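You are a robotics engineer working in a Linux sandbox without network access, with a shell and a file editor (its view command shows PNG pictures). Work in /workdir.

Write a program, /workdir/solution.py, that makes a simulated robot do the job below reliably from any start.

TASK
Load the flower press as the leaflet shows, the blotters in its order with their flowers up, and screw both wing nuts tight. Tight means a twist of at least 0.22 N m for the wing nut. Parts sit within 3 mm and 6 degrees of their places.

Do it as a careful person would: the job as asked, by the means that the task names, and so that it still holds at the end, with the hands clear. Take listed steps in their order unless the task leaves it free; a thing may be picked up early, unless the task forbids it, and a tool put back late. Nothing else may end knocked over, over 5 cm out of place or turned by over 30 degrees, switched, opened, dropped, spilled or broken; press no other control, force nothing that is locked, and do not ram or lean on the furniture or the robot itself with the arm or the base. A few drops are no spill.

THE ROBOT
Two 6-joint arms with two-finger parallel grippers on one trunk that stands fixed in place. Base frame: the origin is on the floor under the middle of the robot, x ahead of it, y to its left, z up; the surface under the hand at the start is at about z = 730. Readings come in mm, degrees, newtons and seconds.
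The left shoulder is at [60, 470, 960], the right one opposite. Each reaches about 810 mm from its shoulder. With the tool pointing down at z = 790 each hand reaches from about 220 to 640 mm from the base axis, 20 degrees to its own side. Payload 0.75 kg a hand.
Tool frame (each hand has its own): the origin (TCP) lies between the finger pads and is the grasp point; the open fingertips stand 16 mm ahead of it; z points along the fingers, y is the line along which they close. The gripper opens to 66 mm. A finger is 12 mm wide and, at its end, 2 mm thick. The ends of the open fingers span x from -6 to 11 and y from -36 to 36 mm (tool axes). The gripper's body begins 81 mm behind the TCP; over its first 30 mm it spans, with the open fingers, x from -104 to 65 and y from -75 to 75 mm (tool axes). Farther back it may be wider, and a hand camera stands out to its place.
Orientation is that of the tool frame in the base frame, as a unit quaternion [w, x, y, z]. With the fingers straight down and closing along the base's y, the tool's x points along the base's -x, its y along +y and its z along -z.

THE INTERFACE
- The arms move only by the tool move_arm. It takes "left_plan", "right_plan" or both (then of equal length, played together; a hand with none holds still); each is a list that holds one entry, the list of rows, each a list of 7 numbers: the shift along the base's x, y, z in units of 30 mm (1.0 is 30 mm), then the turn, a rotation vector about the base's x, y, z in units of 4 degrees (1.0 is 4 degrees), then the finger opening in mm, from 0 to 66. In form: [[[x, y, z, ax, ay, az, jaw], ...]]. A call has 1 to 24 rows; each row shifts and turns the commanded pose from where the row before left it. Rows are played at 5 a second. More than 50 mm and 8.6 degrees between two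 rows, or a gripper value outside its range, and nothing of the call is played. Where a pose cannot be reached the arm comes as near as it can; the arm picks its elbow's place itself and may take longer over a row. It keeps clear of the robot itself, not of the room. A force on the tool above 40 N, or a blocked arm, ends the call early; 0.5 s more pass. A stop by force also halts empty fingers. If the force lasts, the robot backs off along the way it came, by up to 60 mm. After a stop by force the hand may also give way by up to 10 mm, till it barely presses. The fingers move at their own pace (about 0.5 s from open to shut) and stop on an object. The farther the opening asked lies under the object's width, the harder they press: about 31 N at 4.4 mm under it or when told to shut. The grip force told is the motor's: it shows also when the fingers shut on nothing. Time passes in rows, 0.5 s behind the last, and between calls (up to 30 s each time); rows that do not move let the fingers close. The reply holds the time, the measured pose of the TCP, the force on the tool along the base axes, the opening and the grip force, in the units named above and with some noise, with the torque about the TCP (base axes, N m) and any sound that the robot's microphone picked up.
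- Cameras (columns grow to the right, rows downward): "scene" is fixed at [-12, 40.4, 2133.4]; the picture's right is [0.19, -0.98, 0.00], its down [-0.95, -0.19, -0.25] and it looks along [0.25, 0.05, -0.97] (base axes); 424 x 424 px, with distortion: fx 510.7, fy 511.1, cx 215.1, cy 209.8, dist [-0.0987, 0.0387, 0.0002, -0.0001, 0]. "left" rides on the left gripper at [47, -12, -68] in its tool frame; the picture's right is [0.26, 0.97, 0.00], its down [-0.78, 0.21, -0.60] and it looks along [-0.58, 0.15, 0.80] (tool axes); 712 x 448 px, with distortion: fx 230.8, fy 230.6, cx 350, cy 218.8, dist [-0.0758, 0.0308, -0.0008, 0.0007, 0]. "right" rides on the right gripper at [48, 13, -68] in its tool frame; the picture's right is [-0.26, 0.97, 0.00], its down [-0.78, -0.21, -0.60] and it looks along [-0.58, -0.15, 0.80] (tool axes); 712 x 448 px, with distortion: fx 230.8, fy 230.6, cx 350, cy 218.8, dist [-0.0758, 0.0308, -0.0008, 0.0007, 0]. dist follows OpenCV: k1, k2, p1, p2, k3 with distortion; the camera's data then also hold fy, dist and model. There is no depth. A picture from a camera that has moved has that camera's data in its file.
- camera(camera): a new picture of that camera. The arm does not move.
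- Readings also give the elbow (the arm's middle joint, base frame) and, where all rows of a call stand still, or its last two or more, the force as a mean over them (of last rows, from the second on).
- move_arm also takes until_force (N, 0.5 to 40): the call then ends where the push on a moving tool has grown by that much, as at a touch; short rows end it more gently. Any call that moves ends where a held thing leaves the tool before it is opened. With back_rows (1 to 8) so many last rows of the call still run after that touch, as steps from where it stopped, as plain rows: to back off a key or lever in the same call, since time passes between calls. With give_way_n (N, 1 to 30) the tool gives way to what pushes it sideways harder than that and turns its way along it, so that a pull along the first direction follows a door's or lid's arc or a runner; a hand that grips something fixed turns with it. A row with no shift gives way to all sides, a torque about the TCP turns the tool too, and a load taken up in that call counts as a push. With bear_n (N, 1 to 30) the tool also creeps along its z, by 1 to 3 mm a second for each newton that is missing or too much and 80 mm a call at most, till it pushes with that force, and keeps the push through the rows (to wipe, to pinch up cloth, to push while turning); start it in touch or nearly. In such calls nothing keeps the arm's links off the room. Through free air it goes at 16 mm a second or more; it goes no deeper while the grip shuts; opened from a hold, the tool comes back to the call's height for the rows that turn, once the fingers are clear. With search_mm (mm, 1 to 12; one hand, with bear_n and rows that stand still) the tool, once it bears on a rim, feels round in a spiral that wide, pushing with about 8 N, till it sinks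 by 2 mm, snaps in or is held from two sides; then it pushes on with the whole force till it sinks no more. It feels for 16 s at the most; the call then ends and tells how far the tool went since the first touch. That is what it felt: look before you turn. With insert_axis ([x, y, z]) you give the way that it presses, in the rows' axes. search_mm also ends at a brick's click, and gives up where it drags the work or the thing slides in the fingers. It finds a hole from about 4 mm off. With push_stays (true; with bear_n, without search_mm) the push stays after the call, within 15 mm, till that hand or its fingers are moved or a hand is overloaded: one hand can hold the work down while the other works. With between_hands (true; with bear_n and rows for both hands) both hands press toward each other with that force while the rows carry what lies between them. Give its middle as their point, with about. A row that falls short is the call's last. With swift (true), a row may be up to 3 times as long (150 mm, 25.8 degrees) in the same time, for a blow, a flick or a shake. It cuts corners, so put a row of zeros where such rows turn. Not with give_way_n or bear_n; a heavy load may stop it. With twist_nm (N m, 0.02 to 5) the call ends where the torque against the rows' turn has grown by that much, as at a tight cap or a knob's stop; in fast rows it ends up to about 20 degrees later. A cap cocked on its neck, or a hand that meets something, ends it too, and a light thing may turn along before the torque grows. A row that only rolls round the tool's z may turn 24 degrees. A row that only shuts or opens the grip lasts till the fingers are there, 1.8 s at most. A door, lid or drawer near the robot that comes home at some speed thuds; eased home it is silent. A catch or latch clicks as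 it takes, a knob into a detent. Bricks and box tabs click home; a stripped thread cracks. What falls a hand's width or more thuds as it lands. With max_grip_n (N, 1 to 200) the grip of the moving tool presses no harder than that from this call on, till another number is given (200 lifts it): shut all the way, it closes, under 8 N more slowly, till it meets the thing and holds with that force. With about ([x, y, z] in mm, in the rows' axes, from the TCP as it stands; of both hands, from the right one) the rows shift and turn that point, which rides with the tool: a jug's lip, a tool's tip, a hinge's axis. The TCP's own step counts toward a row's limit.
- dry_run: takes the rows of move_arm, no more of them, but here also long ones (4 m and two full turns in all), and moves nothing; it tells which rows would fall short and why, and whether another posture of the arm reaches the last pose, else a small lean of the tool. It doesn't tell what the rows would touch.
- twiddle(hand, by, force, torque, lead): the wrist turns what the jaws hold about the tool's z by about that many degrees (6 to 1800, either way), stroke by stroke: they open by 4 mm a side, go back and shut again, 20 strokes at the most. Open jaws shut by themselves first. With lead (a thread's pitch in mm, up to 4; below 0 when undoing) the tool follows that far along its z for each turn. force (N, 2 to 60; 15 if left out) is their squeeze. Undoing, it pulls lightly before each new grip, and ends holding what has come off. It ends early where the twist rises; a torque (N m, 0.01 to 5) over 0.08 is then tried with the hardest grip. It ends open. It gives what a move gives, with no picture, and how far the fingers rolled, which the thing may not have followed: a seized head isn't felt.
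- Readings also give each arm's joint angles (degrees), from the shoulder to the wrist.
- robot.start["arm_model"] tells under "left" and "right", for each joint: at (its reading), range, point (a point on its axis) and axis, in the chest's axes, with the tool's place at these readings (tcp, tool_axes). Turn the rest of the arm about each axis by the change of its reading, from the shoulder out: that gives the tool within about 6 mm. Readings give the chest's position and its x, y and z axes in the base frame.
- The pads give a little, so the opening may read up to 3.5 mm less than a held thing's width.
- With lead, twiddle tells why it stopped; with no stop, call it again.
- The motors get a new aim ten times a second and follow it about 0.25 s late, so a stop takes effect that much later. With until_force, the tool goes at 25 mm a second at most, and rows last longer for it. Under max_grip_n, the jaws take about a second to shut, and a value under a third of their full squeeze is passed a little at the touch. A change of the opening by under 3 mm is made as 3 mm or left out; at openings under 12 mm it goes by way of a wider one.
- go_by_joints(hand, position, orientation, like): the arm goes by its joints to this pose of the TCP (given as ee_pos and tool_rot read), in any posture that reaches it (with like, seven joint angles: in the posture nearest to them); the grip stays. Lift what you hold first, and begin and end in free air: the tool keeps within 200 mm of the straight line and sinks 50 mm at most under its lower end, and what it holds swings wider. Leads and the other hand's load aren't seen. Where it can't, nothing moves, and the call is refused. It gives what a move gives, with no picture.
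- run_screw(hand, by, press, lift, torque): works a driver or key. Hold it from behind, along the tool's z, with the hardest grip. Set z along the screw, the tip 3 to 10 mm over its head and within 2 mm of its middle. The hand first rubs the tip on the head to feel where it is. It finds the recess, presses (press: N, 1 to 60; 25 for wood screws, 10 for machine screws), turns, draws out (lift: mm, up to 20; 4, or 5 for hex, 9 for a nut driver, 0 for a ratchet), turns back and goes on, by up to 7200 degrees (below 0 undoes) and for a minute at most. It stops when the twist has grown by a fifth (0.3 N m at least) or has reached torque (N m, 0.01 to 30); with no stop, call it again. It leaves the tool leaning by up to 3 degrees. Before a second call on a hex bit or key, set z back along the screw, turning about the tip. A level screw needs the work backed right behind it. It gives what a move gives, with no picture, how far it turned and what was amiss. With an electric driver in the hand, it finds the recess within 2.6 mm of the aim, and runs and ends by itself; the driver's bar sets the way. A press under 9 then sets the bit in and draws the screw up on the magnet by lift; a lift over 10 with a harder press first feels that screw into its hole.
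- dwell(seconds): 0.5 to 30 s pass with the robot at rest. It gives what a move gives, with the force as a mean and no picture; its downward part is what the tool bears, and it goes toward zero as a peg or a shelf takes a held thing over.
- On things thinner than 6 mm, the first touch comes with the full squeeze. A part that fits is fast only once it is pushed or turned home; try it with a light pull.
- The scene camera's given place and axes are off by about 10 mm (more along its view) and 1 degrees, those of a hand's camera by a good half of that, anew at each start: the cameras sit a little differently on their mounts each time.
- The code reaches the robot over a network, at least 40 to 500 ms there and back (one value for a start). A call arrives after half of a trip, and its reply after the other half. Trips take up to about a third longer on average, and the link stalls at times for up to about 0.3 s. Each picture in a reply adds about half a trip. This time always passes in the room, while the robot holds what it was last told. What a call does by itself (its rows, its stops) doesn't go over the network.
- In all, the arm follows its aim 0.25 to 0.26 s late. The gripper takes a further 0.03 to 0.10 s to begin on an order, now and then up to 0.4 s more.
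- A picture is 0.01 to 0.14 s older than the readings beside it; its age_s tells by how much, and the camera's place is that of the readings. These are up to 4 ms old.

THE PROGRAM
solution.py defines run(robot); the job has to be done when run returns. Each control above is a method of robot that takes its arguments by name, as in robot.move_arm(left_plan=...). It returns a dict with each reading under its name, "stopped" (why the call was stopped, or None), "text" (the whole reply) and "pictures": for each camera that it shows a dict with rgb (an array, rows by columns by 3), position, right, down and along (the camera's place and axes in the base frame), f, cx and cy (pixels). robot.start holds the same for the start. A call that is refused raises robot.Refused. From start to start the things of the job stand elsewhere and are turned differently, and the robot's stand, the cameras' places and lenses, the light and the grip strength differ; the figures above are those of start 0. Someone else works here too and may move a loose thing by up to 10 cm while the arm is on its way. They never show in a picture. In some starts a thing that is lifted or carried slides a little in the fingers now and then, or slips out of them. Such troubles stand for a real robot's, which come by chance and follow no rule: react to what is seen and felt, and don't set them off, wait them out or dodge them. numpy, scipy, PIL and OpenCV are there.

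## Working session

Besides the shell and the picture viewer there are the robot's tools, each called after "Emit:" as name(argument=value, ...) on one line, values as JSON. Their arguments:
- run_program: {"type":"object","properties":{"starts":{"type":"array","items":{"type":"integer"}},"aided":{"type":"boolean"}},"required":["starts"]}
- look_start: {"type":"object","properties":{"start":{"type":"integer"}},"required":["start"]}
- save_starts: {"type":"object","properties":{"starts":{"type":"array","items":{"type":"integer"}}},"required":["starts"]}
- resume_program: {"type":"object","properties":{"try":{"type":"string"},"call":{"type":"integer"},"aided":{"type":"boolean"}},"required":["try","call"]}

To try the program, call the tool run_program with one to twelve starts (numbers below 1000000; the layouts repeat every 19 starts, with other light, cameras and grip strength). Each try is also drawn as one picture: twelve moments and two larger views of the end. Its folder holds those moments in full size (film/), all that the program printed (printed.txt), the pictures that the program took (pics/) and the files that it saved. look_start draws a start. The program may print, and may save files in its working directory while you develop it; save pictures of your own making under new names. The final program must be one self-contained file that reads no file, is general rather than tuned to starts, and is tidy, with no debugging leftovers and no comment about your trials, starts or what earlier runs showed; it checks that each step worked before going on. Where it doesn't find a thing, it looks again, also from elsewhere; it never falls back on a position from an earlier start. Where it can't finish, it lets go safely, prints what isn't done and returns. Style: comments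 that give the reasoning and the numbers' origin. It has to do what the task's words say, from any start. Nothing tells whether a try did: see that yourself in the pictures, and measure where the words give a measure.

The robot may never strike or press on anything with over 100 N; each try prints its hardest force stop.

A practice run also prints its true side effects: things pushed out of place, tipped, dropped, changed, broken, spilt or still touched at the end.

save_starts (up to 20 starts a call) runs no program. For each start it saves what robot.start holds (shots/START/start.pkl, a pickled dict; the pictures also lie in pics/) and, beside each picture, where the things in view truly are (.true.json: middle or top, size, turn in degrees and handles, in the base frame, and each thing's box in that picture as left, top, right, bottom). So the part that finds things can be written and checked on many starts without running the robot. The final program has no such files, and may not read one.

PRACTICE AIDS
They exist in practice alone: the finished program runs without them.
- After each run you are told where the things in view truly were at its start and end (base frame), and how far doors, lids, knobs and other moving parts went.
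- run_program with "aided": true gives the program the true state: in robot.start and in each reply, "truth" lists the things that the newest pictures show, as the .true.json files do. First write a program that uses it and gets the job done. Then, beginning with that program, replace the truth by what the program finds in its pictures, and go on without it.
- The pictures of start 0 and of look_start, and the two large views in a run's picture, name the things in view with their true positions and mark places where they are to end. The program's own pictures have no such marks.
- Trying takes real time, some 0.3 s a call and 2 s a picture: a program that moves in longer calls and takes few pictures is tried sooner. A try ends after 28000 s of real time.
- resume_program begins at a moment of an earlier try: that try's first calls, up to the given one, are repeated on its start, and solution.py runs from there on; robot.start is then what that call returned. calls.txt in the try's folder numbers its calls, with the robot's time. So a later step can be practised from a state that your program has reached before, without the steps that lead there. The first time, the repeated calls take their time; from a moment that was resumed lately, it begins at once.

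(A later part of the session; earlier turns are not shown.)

```bash
cd /workdir && cat src/50_parts.py src/52_overview.py
```

```text
# ---------------------------------------------------------------- the parts
# Their sizes were measured in the hand cameras' pictures.

SHEET_HALF = np.array([26.0, 90.0])
THICKNESS = {"card": 4.0, "white blotter": 3.4, "pink blotter": 3.4, "blue blotter": 3.4, "top board": 12.0}
BOLT_Y = 76.0  # bolts and holes lie this far from the middle; 6 mm bolts in 8 mm holes
BOLT_TOP = 70.0
BASE_HALF = np.array([39.8, 104.7])
BASE_TOP = 17.5
BASE_SIDES = (4.0, 15.4)  # it stands on feet, and its top edges are rounded
NUT_MIDDLE = np.array([0, 0, 9.0])


def own_axes(T, cov):
    """A covariance given along a body's own axes, in the mat's."""
    return both_axes(T) @ cov @ both_axes(T).T


def at_rim(place):
    return abs((abs(place[:2]) - MAT_HALF).max()) < 22


class Press(Body):
    """The base with its bolts and what is stacked on it. Origin on the mat under its middle, y along it."""

    def __init__(self, T):
        super().__init__(T)
        self.top = BASE_TOP

    def edges(self, eye):
        return box_outline("solid", BASE_HALF, *BASE_SIDES, eye, 4)

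    def see(self, views, reaches=(10, 5, 2)):
        refit(views, self, reaches, spread([3, 3, 0.05], [0.03, 0.03, 2]))

    def stack(self):
        return apply(self.T, box_corners(SHEET_HALF, 0, self.top))

    def bolt(self, end, height=BOLT_TOP):
        return apply(self.T, [0, end * BOLT_Y, height])

    def covers(self, points, margin):
        return (abs(apply(inv(self.T), points)[..., :2]) < BASE_HALF + margin).all(-1)

    def solids(self):
        """As obstacles; each bolt with room for a wing nut."""
        return [apply(self.T, box_corners(BASE_HALF, 0, BASE_TOP)), self.stack(),
                *(self.bolt(end, 0) + box_corners((18, 18), 0, BOLT_TOP + 14) for end in (-1, 1))]


class Part(Body):
    """Something to put on the bolts. It is made of convex solids, and its holes are given by their lower ends."""

    kind = solids = holes = None
    in_hand = None  # its pose in the frame of the tool that holds it

    def corners(self):
        points = np.vstack(self.solids)
        return apply(self.T, box(*np.transpose([points.min(0), points.max(0)])))

    def height_over_bolts(self):
        return apply(self.T, self.holes)[:, 2].max() - BOLT_TOP


class Sheet(Part):
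    """A card, a blotter or the top board. Origin in the middle of its underside, y along it."""

    holes = np.array([[0, -BOLT_Y, 0], [0, BOLT_Y, 0]])

    def __init__(self, kind, T):
        super().__init__(T)
        self.kind, self.thick = kind, THICKNESS[kind]
        self.solids = [box_corners(SHEET_HALF, 0, self.thick)]

    def edges(self, eye):
        on_green = self.in_hand is None and self.place[2] < BASE_TOP
        return box_outline("solid" if on_green else "any", SHEET_HALF, 0, self.thick, eye, 4)

    def see(self, views):
        refit(views, self, (10, 5, 3, 2), own_axes(self.T, spread([4, 4, 3], [0.5, 0.7, 3])))


class Washer(Part):
    """Origin in the middle of its underside; y along the bar that it lies on."""

    kind = "washer"
    RADIUS, THICK = 11.0, 3.0
    solids = [cylinder(RADIUS, 0, THICK)]
    holes = np.zeros((1, 3))

    def edges(self, eye):
        return silhouette("steel", self.solids, eye, 1.5)

    def see(self, views):
        refit(views, self, (10, 6, 3, 2), spread([4, 4, 0.3], 0.5))


class Nut(Part):
    """Origin in the middle of the hub's foot, z along the thread towards the wings, y from wing to wing."""

    kind = "wing nut"
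    WING = [(5.6, 1.3), (10.7, 3.0), (17.6, 12.2), (17.1, 17.8), (15.6, 19.4), (13.0, 19.8), (10.9, 18.9), (5.7, 8.7)]
    holes = np.zeros((1, 3))

    def __init__(self, T):
        super().__init__(T)
        wings = [[[face, side * y, z] for y, z in self.WING for face in (-1.8, 1.8)] for side in (-1, 1)]
        self.solids = [cylinder(7, 0, 8.7), *np.array(wings)]

    @property
    def stands(self):
        return self.T[2, 2] > 0.97

    def edges(self, eye):
        return silhouette("brass", self.solids, eye, 1.5)

    def see(self, views):
        """Fit it as resting on the mat or the table: a picture tells distance poorly, but the floor does."""
        turn = [1, 1, 8] if self.stands else [8, 6 if at_rim(self.place) else 1, 8]
        for reaches in ((6, 4), (3,), (2,)):
            corners, sight = apply(self.T, np.vstack(self.solids)), self.place - views[-1].eye
            self.T = shifted(self.T, -(corners[:, 2] - floor_at(corners, -2)).min() * sight / sight[2])
            refit(views, self, reaches, spread([4, 4, 0.2], 0) + own_axes(self.T, spread(0, turn)))


def nut_attitude(yaw, pitch, roll):
    """A nut with its wings towards yaw and raised by pitch: 0 on its side, 90 standing."""
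    return rot(EZ * yaw) @ rot(EY * -pitch) @ rot(EX * roll) @ np.array([[0.0, 0, 1], [0, -1, 0], [1, 0, 0]])


def brass_patch(view, place):
    """The pixels of the patch of brass nearest a place, or None."""
    scale = view.focal[0] / norm(place - view.eye)  # pixels a millimetre
    mask = cv2.morphologyEx(np.uint8(is_brass(view.smooth) | is_glint(view.smooth)), cv2.MORPH_OPEN, np.ones((3, 3)))
    _, labels, stats, centres = cv2.connectedComponentsWithStats(cv2.dilate(mask, np.ones((5, 5))))
    areas = stats[:, cv2.CC_STAT_AREA] / scale ** 2
    distances = np.linalg.norm(centres - view.project(place), axis=1) / scale
    distances[(areas < 100) | (areas > 1200)] = np.inf
    return np.argwhere((labels == distances.argmin()) & (mask > 0))[:, ::-1] if distances.min() < 25 else None


def recognise_nut(views, place):
    """The nut near a place, however it lies, from close views; None if there is none.

    On a flat top it stands, or lies rolled by up to 16 degrees, when a wing is down; against the mat's
    edge it may lean any way. Attitudes are ranked by how their outline covers the brass, and the best fitted.
    """
    patches = [(view, pixels) for view in views for pixels in [brass_patch(view, place)] if pixels is not None]
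    if not patches:
        return None
    middle = np.mean([view.ground(pixels.mean(0), place[2]) for view, pixels in patches], 0)

    def overlap(nut):
        total = 0
        for view, pixels in patches:
            drawn = np.zeros((200, 200), np.uint8)
            for solid in nut.solids:
                outline = view.project(apply(nut.T, solid)) - pixels.mean(0) + 100
                cv2.fillConvexPoly(drawn, cv2.convexHull(np.int32(outline.round())), 1)
            moments = cv2.moments(drawn)
            centre = np.array([moments["m10"], moments["m01"]]) / max(moments["m00"], 1)
            columns, rows = np.clip(np.round(pixels - pixels.mean(0) + centre), 0, 199).astype(int).T
            shared = drawn[rows, columns].sum()
            total += shared / (len(pixels) + moments["m00"] - shared)
        return total

    pitches = (-20, 0, 20, 40) if at_rim(middle) else (0,)
    leans = [(pitch, roll) for pitch in pitches for roll in (-16, 0, 16)] + [(90, 0)]
    nuts = [Nut(pose(R, middle - R @ NUT_MIDDLE)) for pitch, roll in leans
            for R in (nut_attitude(yaw, pitch, roll) for yaw in range(0, 180 if pitch == 90 else 360, 15))]
    nuts = sorted(nuts, key=overlap, reverse=True)[:4 + len(pitches)]
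    for nut in nuts:
        nut.see(views)
    nut = max(nuts, key=lambda nut: nut.seen)
    return nut if nut.share > 0.5 else None


def sheet_kind(colour_at):
    """Which sheet shows at a place, if any; colour_at gives the colours at points of the sheet's frame."""
    along = np.arange(-44, 45, 2.0)[:, None] * EY
    margins = np.array([colour_at(along + x * EX) for x in (-22, 22)])  # bare of flowers and print
    middle = np.array([colour_at(along + x * EX) for x in range(-14, 15, 2)])
    red, green, blue = colour = np.median(margins, (0, 1))
    # Flowers and print are darker than both margins in some channel; a shadow falls on a margin too.
    printed = (middle < 0.8 * margins.min(0)).any((0, 2)).mean()
    sheet_kind.dbg=(printed,colour) #DEV
    if greenness(colour) > 0.12:
        return None
    if blue < 0.7 * red and blue < 0.83 * green:  # wood and card are alike, but the top board bears a sprig
        return "top board" if printed > 0.4 else "card"
    if printed < 0.3:  # a blotter with its flowers down
        return None
    return "blue blotter" if blue > 1.1 * red else "pink blotter" if red > 1.09 * green else "white blotter"


# ---------------------------------------------------------------- finding the parts

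class Overview:
    """The mat and its surroundings from above at a millimetre a pixel, each spot from the view that shows it best."""

    HALF = MAT_HALF + [70, 60]

    def __init__(self, views):
        self.views = views
        self.points = level_grid(self.HALF, 1, LOW_THINGS)
        coarse = self.points[::4, ::4]
        quality = [np.full(coarse.shape[:2], 1e-9)]
        for view in views:
            sight = view.eye - coarse
            free = cv2.erode(np.uint8(view.shows(coarse)), np.ones((3, 3)))
            quality.append(free * sight[..., 2] / np.linalg.norm(sight, axis=-1) ** 3)
        source = np.argmax(quality, 0).repeat(4, 0).repeat(4, 1)[:len(self.points), :self.points.shape[1]]
        self.rgb = np.zeros(self.points.shape, np.float32)
        for number, view in enumerate(views, 1):
            self.rgb[source == number] = view.sample(view.project(self.points[source == number]))
        on_mat = (abs(self.points[..., :2]) < MAT_HALF - 7).all(-1)
        self.things = (greenness(self.rgb) < 0.12) & (self.rgb.max(-1) > 45) & on_mat
        # Taken: not seen to be bare mat. Flecks of paint don't count.
        self.taken = cv2.morphologyEx(np.uint8((greenness(self.rgb) < 0.12) & on_mat), cv2.MORPH_OPEN, np.ones((6, 6)))
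        self.elbow_room = cv2.distanceTransform(np.uint8(on_mat & (self.taken == 0)), cv2.DIST_L2, 5)

    def at(self, image, points):
        index = np.clip(np.round(points[..., :2] + self.HALF), 0, 2 * self.HALF).astype(int)
        return image[index[..., 0], index[..., 1]]

    def patches(self, mask, thinnest):
        """The patches of a mask without their thin parts, each as its points."""
        filled = np.uint8(mask)
        for contour in cv2.findContours(filled, cv2.RETR_LIST, cv2.CHAIN_APPROX_SIMPLE)[0]:
            if cv2.contourArea(contour) < 300:  # bolt holes and print
                cv2.fillPoly(filled, [contour], 1)
        kernel = cv2.getStructuringElement(cv2.MORPH_ELLIPSE, (thinnest, thinnest))
        count, labels = cv2.connectedComponents(cv2.morphologyEx(filled, cv2.MORPH_OPEN, kernel))
        return [self.points[labels == label] for label in range(1, count)]

    def press(self):
        """The best fit among the patches as large as the base; a stack on it makes its patch larger."""
        guesses = [Press(moved(T, np.r_[shift, 0, 0, 0])) for T, size in map(rectangle, self.patches(self.things, 61))
                   if (size > 2 * BASE_HALF - 15).all() for shift in (np.zeros(3), *(12 * ring(6)))]
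        for press in guesses:
            press.see(self.views, (10, 8, 4, 2))
        return max((press for press in guesses if press.share > 0.4), key=lambda press: press.seen, default=None)

    def sheets(self, clear):
        found = []
        for T, size in map(rectangle, self.patches(self.things & clear, 37)):
            kind = sheet_kind(lambda points: self.at(self.rgb, apply(T, points)))
            note('   ',kind,T[:2,3],size,sheet_kind.dbg) #DEV
            if kind and (abs(size - 2 * SHEET_HALF - 5) < [12, 16]).all():  # a thick one's sides add to it
                sheet = Sheet(kind, shifted(T, LOW_THINGS * EZ))
                views = [view for view in self.views if view.shows(sheet.place)]
                refit(views, sheet, (8, 6, 4, 2), own_axes(T, spread([4, 4, 6], [3, 3, 3])))
                found.append(sheet)
        return found

    def washers(self, clear):
        found = []
        steel = (greenness(self.rgb) < 0.12) & (blueness(self.rgb) > 0.75)
        for T, size in map(rectangle, self.patches(steel & clear, 13)):
            if (abs(size - 2 * Washer.RADIUS) < 7).all():
                # Its bar sticks out at both sides.
                rim = self.at(self.things, T[:3, 3] + 14 * ring(36)[:, None] + ring(36)[:, None] * [[0], [1], [2]])
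                yaw = heading(rim.sum(1) @ ring(36)[np.arange(36) * 2 % 36]) / 2 - 90 if rim.any() else 0
                options = [Washer(pose(rot(EZ * yaw), [*T[:2, 3], z])) for z in (BAR_TOP, floor_at(T[:3, 3]))]
                for washer in options:
                    washer.see(self.views)
                found.append(max(options, key=lambda washer: washer.seen))
                note('   washer',found[-1].place,yaw,[(w.seen,w.expected) for w in options]) #DEV
        return [washer for washer in found if washer.share > 0.4]

    def brass(self, clear):
        """Places that may hold a nut, the likeliest first."""
        weight = np.clip(0.55 - blueness(self.rgb), 0, 0.2) * (self.rgb[..., 0] > self.rgb[..., 1])
        weight = (weight + 0.08 * is_glint(self.rgb)) * (self.rgb.max(-1) > 25) * clear
        # A nut stands out from what is round it; grain and sunlight on the table reach farther.
        weight = cv2.GaussianBlur(weight, (0, 0), 6) - 1.5 * cv2.GaussianBlur(weight, (0, 0), 18)
        peaks = (weight == cv2.dilate(weight, np.ones((37, 37)))) & (weight > 0.008)
        places = self.points[peaks][np.argsort(-weight[peaks])][:5]
        note('   brass',-np.sort(-weight[peaks])[:5]*100) #DEV
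        return [np.r_[place[:2], floor_at(place) + 7] for place in places]


def rectangle(points):
    """The rectangle round some points: its pose on the mat, y along the long side, and (width, length)."""
    middle, size, angle = cv2.minAreaRect(np.float32(points[:, :2]))
    return pose(rot(EZ * wrap(angle + 90 * (size[0] > size[1]), 180)), [*middle, 0]), np.sort(size)
```

```bash
cd /workdir && cat src/55_leaflet.py src/60_bench.py && cat dev/harness.py dev/common.py && cat tmp/src_old/70_job.py
```

```text
# ---------------------------------------------------------------- the leaflet
# It leans back behind the mat. Its first two rows hold five panels each, and every panel draws the next
# part floating over the stack: base, card, blotter, card, blotter, card, blotter, card, top board, washers.

LEAFLET_MIDDLE = np.array([320.0, -20.0, 170.0])  # roughly; the search below reaches 250 mm to either side
LEAFLET_LEAN = 27.0
PANEL = np.array([81.0, 86.0])  # mm; places in a panel count rightward and downward from its corner
BLOTTER_PANELS = (3, 5, 7)
LEAFLET_STEP = 2.0  # mm a pixel


def panel_mask(numbers, middle, size):
    """An ellipse, slanted as the drawings are, in each of these panels."""
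    mask = np.zeros(tuple((PANEL * [5, 2] / LEAFLET_STEP).astype(int)[::-1]), np.uint8)
    for number in numbers:
        corner = PANEL * [(number - 1) % 5, (number - 1) // 5]
        cv2.ellipse(mask, (tuple((corner + middle) / LEAFLET_STEP), tuple(np.divide(size, LEAFLET_STEP)), 14), 1, -1)
    return mask > 0


def read_leaflet(view):
    """The blotters' colours in the leaflet's order, or None if this view doesn't tell them clearly."""
    paper = cv2.blur(cv2.dilate(view.smooth, np.ones((31, 31))), (31, 31))
    tint = view.smooth / (paper + 1)  # 1 on bare paper, in any light
    drawings = panel_mask(range(1, 11), (42, 53), (62, 24))
    blank = ~panel_mask(range(1, 11), (42, 53), (84, 50)) & ~panel_mask(range(1, 11), (70, 9), (40, 30))
    pattern = np.float32(drawings / drawings.sum() - blank / blank.sum())
    right, down = np.meshgrid(np.arange(-450, 450, LEAFLET_STEP), np.arange(-130, 130, LEAFLET_STEP))
    best = (-1.0,)
    for depth in range(-75, 76, 25):
        for yaw in range(-20, 21, 5):
            T = pose(rot(EZ * yaw) @ rot(EY * LEAFLET_LEAN), LEAFLET_MIDDLE + depth * EX)
            points = apply(T, np.stack([0 * right, -right, -down], -1))
            pixels = view.project(points)
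            colours = view.sample(pixels, tint)
            colours[~view.inside(pixels) | is_dark(view.sample(pixels, paper))] = np.nan
            ink = np.clip(np.nan_to_num(1 - colours.min(-1)), 0, 0.5)
            _, score, _, (column, row) = cv2.minMaxLoc(cv2.matchTemplate(ink, pattern, cv2.TM_CCORR))
            if score > best[0]:
                best = score, colours[row:row + pattern.shape[0], column:column + pattern.shape[1]]
    red, green, blue = np.transpose([best[1][panel_mask([number], (45, 43), (46, 11))].mean(0)
                                     for number in BLOTTER_PANELS])
    pinkness, blueish = red - 2 * green + blue, blue - red
    view.dbg=(best[0],pinkness,blueish,best[1]) #DEV
    pink_at, blue_at = pinkness.argmax(), blueish.argmax()
    margins = [np.diff(np.sort(values))[-1] for values in (pinkness, blueish)]
    if best[0] > 0.2 and pink_at != blue_at and all(margin > 0.1 for margin in margins):
        return ["pink" if k == pink_at else "blue" if k == blue_at else "white" for k in range(3)]
    return None
# ---------------------------------------------------------------- getting about and looking round

SAFE_Z = 100.0  # hand and load pass over the bolts, the nuts on them and the robot's platform at this height


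def lowest(T, load=None):
    """The height of the lowest point of the gripper and its load."""
    points = np.vstack(hand_solids(OPEN))
    if load:
        points = np.vstack([points, apply(load.in_hand @ inv(load.T), load.corners())])
    return apply(T, points)[:, 2].min()


def aloft(T, load=None):
    """The pose above T from which the hand can travel."""
    return shifted(T, max(0, SAFE_Z - lowest(T, load)) * EZ)


class Bench:
    """The two arms, and what is known of the things before them."""

    def __init__(self, robot):
        self.robot = robot
        mat = find_mat(View(robot.start["pictures"]["scene"]))
        self.arms = [Arm(robot, hand, inv(mat)) for hand in HANDS]
        self.press = None
        self.loose = []

    def travel(self, arm, goal, jaw=None):
        """Go up, over everything on the mat, and straight down to a pose in free air."""
        start, end = aloft(arm.tool, arm.held), aloft(goal, arm.held)
        path = arm.line(arm.q, start) if start[2, 3] > arm.tool[2, 3] + 3 else [arm.q]
        if arm.adrift:
            arm.follow(path)
            arm.restate()
            path = [arm.q]
        for bow in range(0, 121, 30):
            over = arm.swing(path[-1], arm.joints_for(end), bow)
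            if all(lowest(T, arm.held) > SAFE_Z - 12 and clearance(T, OPEN, [LEAFLET_ZONE]) > 0
                   for T in map(arm.tool_at, over[1:-1:2])):
                break
        down = arm.line(over[-1], goal) if end[2, 3] > goal[2, 3] else []
        arm.follow(path[1:] + over + down, jaw)

    def park(self, arm):
        """Up and out to its own end of the mat, clear of the other arm."""
        goal = pose(rot(EZ * -90 * arm.side) @ DOWN, [-40, arm.side * 420, 210])
        if norm(gap(goal, arm.tool)[:3]) > 40:
            self.travel(arm, goal)

    def work_with(self, arm):
        for other in self.arms:
            if other is not arm:
                self.park(other)

    def survey_pictures(self, arm):
        """Pictures of this arm's half of the mat. The turned one also tells the wrist's errors apart."""
        pictures = []
        for x, y, distance, yaw in ((-110, 200, 330, 0), (80, 200, 300, 0), (0, 280, 260, -90)):
            self.travel(arm, arm.viewpoint(np.array([x, y * arm.side, 0.0]), distance, yaw * arm.side))
            pictures.append(arm.still_snapshot())
        return pictures

    def begin(self):
        views = []
        for arm in sorted(self.arms, key=lambda arm: arm.side * arm.tool[1, 3]):  # the one nearer the middle first
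            views += arm.calibrate(self.survey_pictures(arm) + [self.robot.start["pictures"][arm.hand]])
        return views


# ======== dev harness (not part of the final program)
import pickle as _pk, time as _tm, traceback as _tb, io as _io
np.set_printoptions(suppress=True,linewidth=200,precision=2)
class Proxy:
    def __init__(s,robot,n=0):
        s.r=robot;s.start=robot.start;s.Refused=robot.Refused;s.log=[];s.n=n;s.truth=robot.start.get('truth');s.t=0
    def __getattr__(s,name):
        if name.startswith('__'): raise AttributeError(name)
        f=getattr(s.r,name)
        def call(**k):
            r=f(**k);s.n+=1
            if isinstance(r,dict):
                s.t=r.get('time',s.t)
                if r.get('truth'): s.truth=r['truth']
                s.log.append((name,k,{a:({c:{x:y for x,y in p.items() if x!='rgb'} for c,p in b.items()} if a=='pictures' else b) for a,b in r.items()}))
                extra=[l for l in r.get('text','').split('\n') if l and not l.startswith(('left_','right_','time:','chest')) and 'joints allow' not in l]
                if extra and name!='camera' and name!='dry_run': print('  [%d %s] %s'%(s.n,name,' | '.join(extra)[:400]))
            else: s.log.append((name,k,r))
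            return r
        return call
    def save(s):
        _pk.dump(dict(start={k:v for k,v in s.start.items()},log=s.log),open('log.pkl','wb'))
class _P(_pk.Pickler):
    def persistent_id(s,o):
        if isinstance(o,Proxy): return 'robot'
        if isinstance(o,type) and globals().get(o.__name__) is o: return 'cls:'+o.__name__
        for n in ('RIM','GRID'):
            if o is globals()[n]: return 'cls:'+n
def dump_state(o,fn):
    with open(fn,'wb') as f: _P(f).dump(o)
def load_state(fn,robot):
    class U(_pk.Unpickler):
        def persistent_load(s,p): return robot if p=='robot' else globals()[p[4:]]
    return U(open(fn,'rb')).load()
_OUT=[None,None]
def note(*a):
    if _OUT[0] is None: return print(*a)
    print('%d'%_OUT[1].n,*a,file=_OUT[0],flush=True)
def dev_run(robot,steps,resume=None):
    """steps: list of (name, fn(job)); resume: (state file, index of first step)"""
    import sys
    robot=Proxy(robot);_OUT[:]=[open('out.txt','w'),robot];so=sys.stdout;sys.stdout=_OUT[0];first=0;msg='done'
    try:
        if resume:
            job=load_state(resume,robot);first=job._next;robot.n=job._n
        else: job=Bench(robot)
        for i,(name,fn) in list(enumerate(steps))[first:]:
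            note('=====',name,'t=%.0f'%robot.t);fn(job);job._next=i+1;job._n=robot.n
            ov=job.__dict__.pop('overview',None);dump_state(job,'s%02d_%s.pkl'%(i,name));job.overview=ov
            note('saved after',name)
    except Exception as e:
        _tb.print_exc(file=_OUT[0]);msg='%s: %r'%(name if 'name' in dir() else '',e)
    robot.save();sys.stdout=so;print(msg)
VIEWS=[]
def keep(name,arm,v,*bodies):
    import copy
    VIEWS.append((name,v,arm.tool,[copy.deepcopy(b) for b in bodies]));dump_state(VIEWS,'views.pkl')
def pick(j,arm,part,grip,opening,squeeze,cov):
    j.work_with(arm)
    j.travel(arm,shifted(part.T@grip,60*EZ));arm.grip(opening)
    for height,reaches in ((22,(10,6,3,2)),(0,(5,3,2))):
        v=j.look(arm);refit(v,part,reaches,cov);keep('pre',arm,v,part)
        note('part',part.place,part.T[2,:3],part.seen,part.expected,v.locked)
        goal=shifted(part.T@grip,height*EZ);arm.move(goal,speed=20,free=height>0)
        arm.settle(goal,(1.2,1.2,2.5 if height else 1.2,1.5,1.5,2),free=height>0)
    note('at grip',gap(arm.tool,goal));v=j.look(arm);keep('open',arm,v,part)
    arm.grip(0,squeeze);note('opening',arm.opening,arm.reply[arm.hand+'_grip_force'])
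    arm.held,part.in_hand=part,inv(arm.tool)@part.T
    v=j.look(arm);keep('shut',arm,v,part)
    arm.move(shifted(arm.tool,85*EZ),speed=25)
    v=j.look(arm)
    try: j.see_held(arm,v)
    except Trouble as e: note(e)
    keep('held',arm,v,part)
def obstacles(j,arm):
    P=j.press
    return [apply(arm.calibration.base,PLATFORM),apply(P.T,box_corners(BASE_HALF,0,BASE_TOP)),P.stack()]+[shifted(pose(),P.bolt(e,0))[:3,3]+box_corners((3,3),0,70) for e in (-1,1)]
def wing_grips(nut):
    up=np.sign(nut.T[2,0])
    for side in (-1,1):
        w=nut.T[:3,:3]@[0,side*np.sin(np.radians(31)),np.cos(np.radians(31))]
        g=apply(nut.T,[0,side*11.0,12.0]);floor=apply(nut.T,[0,0,5])[2]-7
        for lean in range(-40,46,5):
            for cam in (1,-1):
                T=tool_pose(g,cam*w,cam*lean,np.array([PAD_X,0,TIP_Z-4.5]))
                low=apply(T,[[x,0,16] for x in TIP_X])[:,2].min()
                T=shifted(T,max(0,floor+0.3-low)*EZ)
                yield side,lean,cam,g[2]-floor,T
def stands(j,arm,in_hand):
    out=[]
    for yaw in range(0,360,15):
        N=j.press.T@pose(rot(EZ*yaw),[0,arm.side*25,56]);T=N@inv(in_hand)
        if arm.reaches(T) and arm.reaches(shifted(T,60*EZ)):
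            c=clearance(T,16,[o for o in obstacles(j,arm)]);q=arm.joints_for(T)
            # fingertips are near the board by design
            c2=clearance(shifted(T,8*EZ),16,obstacles(j,arm))
            if c2>8: out.append((abs(q[3])*.3+max(0,50-q[4])+max(0,abs(q[5])-120),yaw,N,T,q))
    return sorted(out,key=lambda o:o[0])
def jmove(arm,goal):
    q0,q1=arm.q,arm.joints_for(goal);n=int(abs(q1-q0).max()/5)+3;s=np.arange(1,n+1)/n
    arm.follow([q0+k*(q1-q0) for k in s*s*(3-2*s)])
# ---------------------------------------------------------------- the job

PAD_X = sum(TIP_X) / 2  # the middle of a fingertip
TRAVEL_Z = 130.0  # a TCP this high takes fingers and load over the bolts


def tool_pose(point, camera_side, lean, pad):
    """The pose that brings the point pad of the tool to a point, its camera on that side and leaning that way."""
    x = unit(camera_side * [1, 1, 0])
    R = np.c_[x, np.cross(-EZ, x), -EZ] @ rot(EY * -lean)
    return pose(R, point - R @ pad)


def raised(T, height):
    return pose(T[:3, :3], [T[0, 3], T[1, 3], height])


def refit(view, body, reaches, cov):
    """Fit a body to a picture whose pose stays as it is."""
    known, view.cov, body.cov = view.cov, FIXED, cov
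    fit([view], [body], reaches)
    view.cov = known


class Job:
    def __init__(self, robot):
        self.robot = robot
        mat = find_mat(View(robot.start["pictures"]["scene"]))
        self.arms = [Arm(robot, hand, inv(mat)) for hand in HANDS]
        self.press = None
        self.sheets = []

    # ---- getting about and looking round

    def park(self, arm):
        """Up and out to its own end of the mat, clear of the other arm."""
        goal = pose(rot(EZ * -90 * arm.side) @ DOWN, [-40, arm.side * 420, 210])
        if norm(gap(goal, arm.tool)[:3]) > 40:
            self.travel(arm, goal)

    def travel(self, arm, goal, height=TRAVEL_Z):
        """Go over everything on the mat to a pose."""
        here = arm.tool
        stops = [raised(T, height) for T in (here, goal) if T[2, 3] < height - 8]
        arm.move(*stops, goal)

    def work_with(self, arm):
        for other in self.arms:
            if other is not arm:
                self.park(other)

    def survey_pictures(self, arm):
        """Pictures of this arm's half of the mat. The turned one also tells the wrist's errors apart."""
        pictures = []
        for x, y, distance, yaw in ((-110, 200, 330, 0), (80, 200, 300, 0), (0, 280, 260, -90)):
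            self.travel(arm, arm.viewpoint(np.array([x, y * arm.side, 0.0]), distance, yaw * arm.side))
            pictures.append(arm.still_snapshot())
        return pictures

    def begin(self):
        views = []
        for arm in sorted(self.arms, key=lambda arm: arm.side * arm.tool[1, 3]):  # the one nearer the middle first
            views += arm.calibrate(self.survey_pictures(arm) + [self.robot.start["pictures"][arm.hand]])
        self.take_stock(views)

    def take_stock(self, views):
        overview = Overview(views)
        self.press = overview.press()
        fit(views, [self.press], (8, 4, 2))
        self.sheets = overview.sheets()
        for sheet in self.sheets:
            fit([view for view in views if view.shows(sheet.place)], [sheet], (8, 4, 2))
        self.overview = overview

    def look(self, arm):
        view = arm.look()
        if self.press.top > BASE_TOP:
            view.add_screen(self.press.stack())
        return view

    def see_press(self, view):
        refit(view, self.press, (10, 5, 2), spread([3, 3, 0.05], [0.03, 0.03, 2]))
        note("press", self.press.place, "%.2f" % heading(self.press.T[:3, 0]), self.press.seen, self.press.expected, view.locked, GRID.seen)
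        if self.press.seen < 15 or self.press.share < 0.5:
            raise Trouble("the press isn't where it was")

    # ---- sheets

    def sheet_on_press(self, sheet, height):
        """The sheet's pose over the press with its underside at a height, lying the way round that it does."""
        flip = 0 if sheet.T[:3, 1] @ self.press.T[:3, 1] > 0 else 180
        return self.press.T @ pose(rot(EZ * flip), [0, 0, height + sheet.thick])

    def plan_sheet(self, sheet):
        """The arm, and its tool's pose in the sheet's frame, that reach both the sheet and the press.

        The grip lies off the middle towards the camera, which then sees both ends. A far press
        takes a grip nearer the end and a tool that leans.
        """
        pad = np.array([PAD_X, 0, TIP_Z - min(sheet.thick / 2 + 3.5, 7)])
        stations = [sheet.T, shifted(sheet.T, 100 * EZ)] + [self.sheet_on_press(sheet, z) for z in (BASE_TOP, 100)]
        options = [(lean + 0.3 * offset + 0.05 * norm(sheet.place - arm.shoulder), arm,
                    tool_pose(np.array([0, end * offset, -sheet.thick / 2]), end * EY, lean, pad))
                   for arm in self.arms for end in (-1, 1) for offset in (55, 66, 78) for lean in range(0, 41, 2)
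                   if end * sheet.T[:3, 1] @ (arm.shoulder - self.press.place) > 0]
        for _, arm, grip in sorted(options, key=lambda option: option[0]):
            if all(arm.reaches(T @ grip, MAX_STRETCH - 6) for T in stations):
                return arm, grip
        raise Trouble(f"the {sheet.kind} is out of reach")

    def pick_sheet(self, sheet):
        arm, grip = self.plan_sheet(sheet)
        note("grip", sheet.kind, arm.hand, grip[:3, 3], "%.0f" % angle_between(grip[:3, 2], -EZ))
        self.work_with(arm)
        self.travel(arm, shifted(sheet.T @ grip, 70 * EZ))
        for height, reaches in ((22, (12, 6, 3, 2)), (0, (6, 3, 2))):
            view = self.look(arm)
            refit(view, sheet, reaches, spread([4, 4, 3], [0.3, 0.5, 3]))
            note("sheet", sheet.place, rotvec(sheet.T), sheet.seen, sheet.expected, view.locked, GRID.seen)
            if sheet.share < 0.6:
                raise Trouble(f"the {sheet.kind} isn't where it was")
            goal = shifted(sheet.T @ grip, height * EZ)
            arm.move(goal, speed=20)
            arm.settle(goal, (1.2, 3, 2.5 if height else 1.2, 1, 1, 0.7))
        note("at grip", gap(arm.tool, goal))
        arm.grip(0, 31 if sheet.kind == "board" else 15)
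        note("opening", arm.opening, arm.reply[arm.hand + "_grip_force"])
        if abs(arm.opening - 2 * SHEET_HALF[0]) > 5:
            raise Trouble(f"the fingers missed the {sheet.kind}")
        arm.held, sheet.in_hand = sheet, inv(arm.tool) @ sheet.T
        sheet.in_hand[1, 3] = 0
        sheet.backdrop = "any"
        arm.move(shifted(arm.tool, (BOLT_TOP + 20 - sheet.place[2] + sheet.thick) * EZ), speed=25)
        self.see_held(arm, self.look(arm))
        return arm

    def see_held(self, arm, view):
        """Measure how the held part sits; between the pads it can slide and pivot, but hardly more."""
        part, tool = arm.held, arm.tool
        to_part = lever(part.place - tool[:3, 3]) @ both_axes(tool)
        before = part.in_hand
        fits = []
        for reaches in ((4, 3, 2), (14, 8, 4, 2)):
            part.T = tool @ before
            refit(view, part, reaches, to_part @ spread([3, 0.6, 2], [0.7, 3, 0.7]) @ to_part.T)
            fits.append((part.share, part.T))
            if part.share > 0.85:
                break
        share, part.T = max(fits, key=lambda found: found[0])
        part.in_hand = inv(tool) @ part.T
        note("held", gap(inv(part.in_hand), inv(before)), "%.2f" % share, part.expected, view.locked, GRID.seen)
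        if share < 0.4:
            raise Trouble("the load isn't in the fingers")

    def place_sheet(self, arm, sheet):
        def tool_for(height):
            return self.sheet_on_press(sheet, height) @ inv(sheet.in_hand)

        def misses():
            sheet.T = arm.tool @ sheet.in_hand
            holes = apply(inv(self.press.T), sheet.holes())
            return holes - np.sign(holes[:, 1:2]) * BOLT_Y * EY - BOLT_TOP * EZ

        arm.move(shifted(tool_for(BOLT_TOP + 22), -85 * self.press.T[:3, 0] * np.sign(self.press.T[0, 0])))
        view = self.look(arm)
        self.see_held(arm, view)
        self.see_press(view)
        arm.move(tool_for(BOLT_TOP + 16), tool_for(BOLT_TOP + 7), speed=25)
        self.see_held(arm, self.look(arm))
        tolerance = (0.6, 0.6, 2, 0.7, 1, 0.4)
        for attempt in range(8):
            miss = arm.settle(arm.above(tool_for(BOLT_TOP - 1), 5), tolerance, self.press.bolt(0), 12, dipping=True)
            note("hover", "%.1f" % miss, misses().ravel())
            arm.dip(misses()[:, 2].max() + 3)
            note("by readings", misses().ravel())
            self.see_held(arm, self.look(arm))
            note("down", misses().ravel())
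            if (misses()[:, 2] < -1.2).all():
                break
            arm.dip(-5)
            self.see_held(arm, self.look(arm))
        else:
            raise Trouble(f"the {sheet.kind} doesn't go over the bolts")
        lowest = min(apply(tool_for(0), [[x, 0, TIP_Z + 1] for x in TIP_X])[:, 2].min(), 0)
        goal = tool_for(max(self.press.top, BASE_TOP - lowest) + 1)
        arm.move(goal, speed=8, free=False)
        self.see_held(arm, self.look(arm))
        note("bottom", misses().ravel(), gap(arm.tool, goal))
        arm.grip(OPEN)
        arm.held = None
        self.press.top += sheet.thick
        arm.move(shifted(arm.tool, (TRAVEL_Z - arm.tool[2, 3]) * EZ), speed=25)
        view = self.look(arm)
        self.see_press(view)
        sheet.T = self.sheet_on_press(sheet, self.press.top - sheet.thick)
        note("on top:", sheet_kind(lambda points: view.sample(view.project(apply(sheet.T, points)))))

    def load(self, kind):
        sheet = min((sheet for sheet in self.sheets if sheet.kind == kind), key=lambda sheet: -sheet.place[1] + sheet.place[0])
        self.sheets.remove(sheet)
        self.place_sheet(self.pick_sheet(sheet), sheet)
```

```bash
cd /workdir && ls dev; cat dev/exp9.py dev/exp10.py dev/exp12.py
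```

```text
common.py
exp1.py
exp10.py
exp11.py
exp12.py
exp13.py
exp14.py
exp15.py
exp16.py
exp2.py
exp3.py
exp4.py
exp5.py
exp6.py
exp7.py
exp8.py
exp9.py
harness.py
kin.py
lib.py
plot.py
trk0.py
VIEWS=[]
def keep(name,arm,v,*bodies):
    import copy
    VIEWS.append((name,v,arm.tool,[copy.deepcopy(b) for b in bodies]));dump_state(VIEWS,'views.pkl')
def pick(j,arm,part,grip,opening,squeeze,cov):
    j.work_with(arm)
    j.travel(arm,shifted(part.T@grip,60*EZ));arm.grip(opening)
    for height,reaches in ((22,(10,6,3,2)),(0,(5,3,2))):
        v=j.look(arm);refit(v,part,reaches,cov);keep('pre',arm,v,part)
        note('part',part.place,part.T[2,:3],part.seen,part.expected,v.locked)
        goal=shifted(part.T@grip,height*EZ);arm.move(goal,speed=20,free=height>0)
        arm.settle(goal,(1.2,1.2,2.5 if height else 1.2,1.5,1.5,2),free=height>0)
    note('at grip',gap(arm.tool,goal));v=j.look(arm);keep('open',arm,v,part)
    arm.grip(0,squeeze);note('opening',arm.opening,arm.reply[arm.hand+'_grip_force'])
    arm.held,part.in_hand=part,inv(arm.tool)@part.T
    v=j.look(arm);keep('shut',arm,v,part)
    arm.move(shifted(arm.tool,85*EZ),speed=25)
    v=j.look(arm)
    try: j.see_held(arm,v)
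    except Trouble as e: note(e)
    keep('held',arm,v,part)
def washer(j,end):
    arm=j.arms[0 if end>0 else 1];j.press.top=56
    w=Washer(pose(np.eye(3),[-105,end*115,8]))
    grip=tool_pose(np.array([0,0,1.5]),end*EY,0,np.array([PAD_X,0,TIP_Z-4]))
    pick(j,arm,w,grip,36,31,spread([4,4,0.3],0.5))
    def tool_for(h):
        return pose(np.eye(3),j.press.bolt(end,h))@inv(w.in_hand)
    def miss():
        w.T=arm.tool@w.in_hand;return w.place-j.press.bolt(end)
    arm.move(shifted(tool_for(90),-45*EX));v=j.look(arm);j.see_held(arm,v);j.see_press(v);keep('beside',arm,v,w,j.press)
    arm.move(tool_for(86),tool_for(77),speed=25);v=j.look(arm);keep('over',arm,v,w,j.press)
    for k in range(6):
        m=arm.settle(arm.above(tool_for(69.3),5),(.45,.45,3,2,2,3),j.press.bolt(end),12,dipping=True);note('hover %.1f'%m,miss())
        v=j.look(arm);keep('hover',arm,v,w,j.press);note('seen',miss())
        arm.dip(miss()[2]+4);note('read',miss());v=j.look(arm);keep('down',arm,v,w,j.press);note('down',miss())
        if miss()[2]>.8:
            arm.dip(miss()[2]+4);note('read',miss());v=j.look(arm);keep('down',arm,v,w,j.press);note('down',miss())
        if miss()[2]<-1.5: break
        arm.dip(-5);j.look(arm)
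    else: raise Trouble('no')
    arm.move(tool_for(59.5),speed=6,free=False);v=j.look(arm);keep('bottom',arm,v,w,j.press);note('bottom',miss())
    arm.grip(36);arm.held=None;arm.move(raised(arm.tool,100),speed=25);v=j.look(arm);w.T=pose(np.eye(3),j.press.bolt(end,56));j.see_press(v);keep('after',arm,v,w,j.press)
def run(robot):
    steps=[None]*9+[('w1',lambda j:washer(j,1)),('w2',lambda j:washer(j,-1))]
    dev_run(robot,steps,'/workdir/runs/011_start1/s08_board.pkl')
def obstacles(j,arm):
    P=j.press
    return [apply(arm.calibration.base,PLATFORM),apply(P.T,box_corners(BASE_HALF,0,BASE_TOP)),P.stack()]+[shifted(pose(),P.bolt(e,0))[:3,3]+box_corners((3,3),0,70) for e in (-1,1)]
def wing_grips(nut):
    up=np.sign(nut.T[2,0])
    for side in (-1,1):
        w=nut.T[:3,:3]@[0,side*np.sin(np.radians(31)),np.cos(np.radians(31))]
        g=apply(nut.T,[0,side*11.0,12.0]);floor=apply(nut.T,[0,0,5])[2]-7
        for lean in range(-40,46,5):
            for cam in (1,-1):
                T=tool_pose(g,cam*w,cam*lean,np.array([PAD_X,0,TIP_Z-4.5]))
                low=apply(T,[[x,0,16] for x in TIP_X])[:,2].min()
                T=shifted(T,max(0,floor+0.3-low)*EZ)
                yield side,lean,cam,g[2]-floor,T
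def stands(j,arm,in_hand):
    out=[]
    for yaw in range(0,360,15):
        N=j.press.T@pose(rot(EZ*yaw),[0,arm.side*25,56]);T=N@inv(in_hand)
        if arm.reaches(T) and arm.reaches(shifted(T,60*EZ)):
            c=clearance(T,16,[o for o in obstacles(j,arm)]);q=arm.joints_for(T)
            # fingertips are near the board by design
            c2=clearance(shifted(T,8*EZ),16,obstacles(j,arm))
            if c2>8: out.append((abs(q[3])*.3+max(0,50-q[4])+max(0,abs(q[5])-120),yaw,N,T,q))
    return sorted(out,key=lambda o:o[0])
def jmove(arm,goal):
    q0,q1=arm.q,arm.joints_for(goal);n=int(abs(q1-q0).max()/5)+3;s=np.arange(1,n+1)/n
    arm.follow([q0+k*(q1-q0) for k in s*s*(3-2*s)])
def nutpick(j,place,yaw):
    arm=j.arms[0];j.work_with(arm)
    j.travel(arm,arm.viewpoint(np.array(place,float),150));v=j.look(arm)
    best=[]
    for roll in (-20,20):
        n=Nut(lying_nut(np.array(place,float),yaw,roll));refit(v,n,(8,4,2,2),spread([4,4,.7],[3,3,10]));note(roll,n.seen,n.expected,n.place,n.T[2,:3]);best.append((n.seen,roll,n));keep('first',arm,v,n)
    nut=max(best,key=lambda b:b[:2])[2]
    opts=[]
    for side,lean,cam,h,T in wing_grips(nut):
        if lean<25 or not arm.reaches(T) or not arm.reaches(shifted(T,80*EZ)): continue
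        c=clearance(T,20,obstacles(j,arm))
        S=stands(j,arm,inv(T)@nut.T) if c>5 else []
        note(side,lean,cam,'%.0f %.0f'%(h,c),[(round(s[0]),s[1]) for s in S[:3]])
        if S: opts.append((abs(lean-35)+10*(cam>0)-h-min(c,20),side,lean,cam,T))
    for o in sorted(opts,key=lambda o:o[0]):
        if arm.clears(shifted(o[4],80*EZ),o[4]): break
        note('not clear',o[:4],arm.dry['text'][:200])
    note('take',o[:4]);j.nut=nut
    pick(j,arm,nut,inv(nut.T)@o[4],19,31,spread([3,3,.7],[3,3,6]))
def stand(j):
    arm=j.arms[0];nut=arm.held
    _,yaw,N,T,q=stands(j,arm,nut.in_hand)[0];note(yaw,q)
    arm.move(raised(arm.tool,140));jmove(arm,raised(T,140))
    arm.move(shifted(T,14*EZ));v=j.look(arm);keep('over',arm,v,nut)
    arm.settle(shifted(T,4*EZ),(2,2,1.5,2,2,4));v=j.look(arm);keep('hover',arm,v,nut);note(v.locked,nut.place,nut.T[:3,2])
    arm.dip(nut.place[2]-56+2);v=j.look(arm);keep('down',arm,v,nut);note(nut.place,nut.T[:3,2])
    arm.grip(17);arm.held=None;v=j.look(arm);keep('open',arm,v,nut)
    arm.move(shifted(arm.tool,-22*arm.tool[:3,2]+6*EZ),speed=12);v=j.look(arm);keep('back',arm,v,nut)
    nut.T=pose(rot(EZ*heading(nut.T[:3,0])),[*nut.place[:2],56])
    arm.move(raised(arm.tool,140))
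def run(robot):
    steps=[None]*11+[('pick',lambda j:nutpick(j,(-153,30,7),71)),('stand',stand)]
    dev_run(robot,steps,'/workdir/runs/016_start1/s10_w2.pkl')
def rd(arm): 
    r=arm.reply;h=arm.hand;return np.array(r[h+'_contact_force']),np.array(r[h+'_ft_torque'])
def regrasp(j):
    arm=j.arms[0];old=j.nut;nut=j.nut=Nut(shifted(old.T,[3,0,0]))
    opts=[]
    for s in (1,-1):
        g=tool_pose(np.array([0,0,14.]),s*EX,0,np.array([0,0,8.]));q=arm.joints_for(nut.T@g);opts.append((abs(q[5]),s,g))
    g=min(opts,key=lambda o:o[0])[2]
    jmove(arm,raised(nut.T@g,140))
    pick(j,arm,nut,g,50,31,spread([4,4,.4],[.3,.3,8]))
def miss(j,arm):
    nut=j.nut;nut.T=arm.tool@nut.in_hand;return nut.place-j.press.bolt(1)
def land(j):
    arm=j.arms[0];nut=arm.held;end=1
    note('in hand',nut.in_hand[:3,3],nut.in_hand[:3,2])
    def tool_for(h,yaw): return pose(rot(EZ*yaw),j.press.bolt(end,h))@inv(nut.in_hand)
    yaw=min(range(0,360,5),key=lambda y:abs(arm.joints_for(tool_for(75,y))[5]-160));note(yaw,arm.joints_for(tool_for(75,yaw)))
    jmove(arm,tool_for(105,yaw));v=j.look(arm);j.see_press(v);j.see_held(arm,v);keep('high',arm,v,nut)
    note('in hand',nut.in_hand[:3,3],nut.in_hand[:3,2])
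    arm.move(tool_for(78,yaw),speed=25);v=j.look(arm);keep('over',arm,v,nut)
    m=arm.settle(arm.above(tool_for(70.3,yaw),5),(.45,.45,3,1,1,5),j.press.bolt(end),12,dipping=True);note('hover %.1f'%m,miss(j,arm),*rd(arm))
    v=j.look(arm);keep('hover',arm,v,nut,j.press);note('seen',miss(j,arm))
    arm.dip(miss(j,arm)[2]+4);note('read',miss(j,arm),*rd(arm));v=j.look(arm);keep('down',arm,v,nut,j.press);note('down',miss(j,arm))
    if miss(j,arm)[2]>1.8:
        arm.dip(miss(j,arm)[2]+4);note('read',miss(j,arm),*rd(arm));v=j.look(arm);keep('down',arm,v,nut,j.press);note('down',miss(j,arm))
def turn(j):
    arm=j.arms[0];nut=arm.held
    for k in range(4):
        z=arm.command[:3,2];rows=[[0,0,0,*(z*16/4),0]]*5
        why=arm.send(rows);arm.command=arm.command@pose(rot(EZ*80))
        note('turn',why,arm.q[5].round(),miss(j,arm),*rd(arm),arm.opening);v=j.look(arm);j.see_held(arm,v);j.see_press(v);keep('turn',arm,v,nut);note('  seen',miss(j,arm),v.locked)
def twid(j):
    arm=j.arms[0];nut=j.nut
    for k in range(2):
        r=j.robot.twiddle(hand='left',by=360,force=15,lead=1);arm.read(r);arm.held=None
        note(arm.q,miss(j,arm),*rd(arm),arm.opening);v=j.look(arm);keep('tw',arm,v,nut);note('  seen',miss(j,arm),v.locked)
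def run(robot):
    steps=[None]*13+[('regrasp',regrasp),('land',land),('turn',turn),('twid',twid)]
    dev_run(robot,steps,'/workdir/runs/017_start1/s12_stand.pkl')
```

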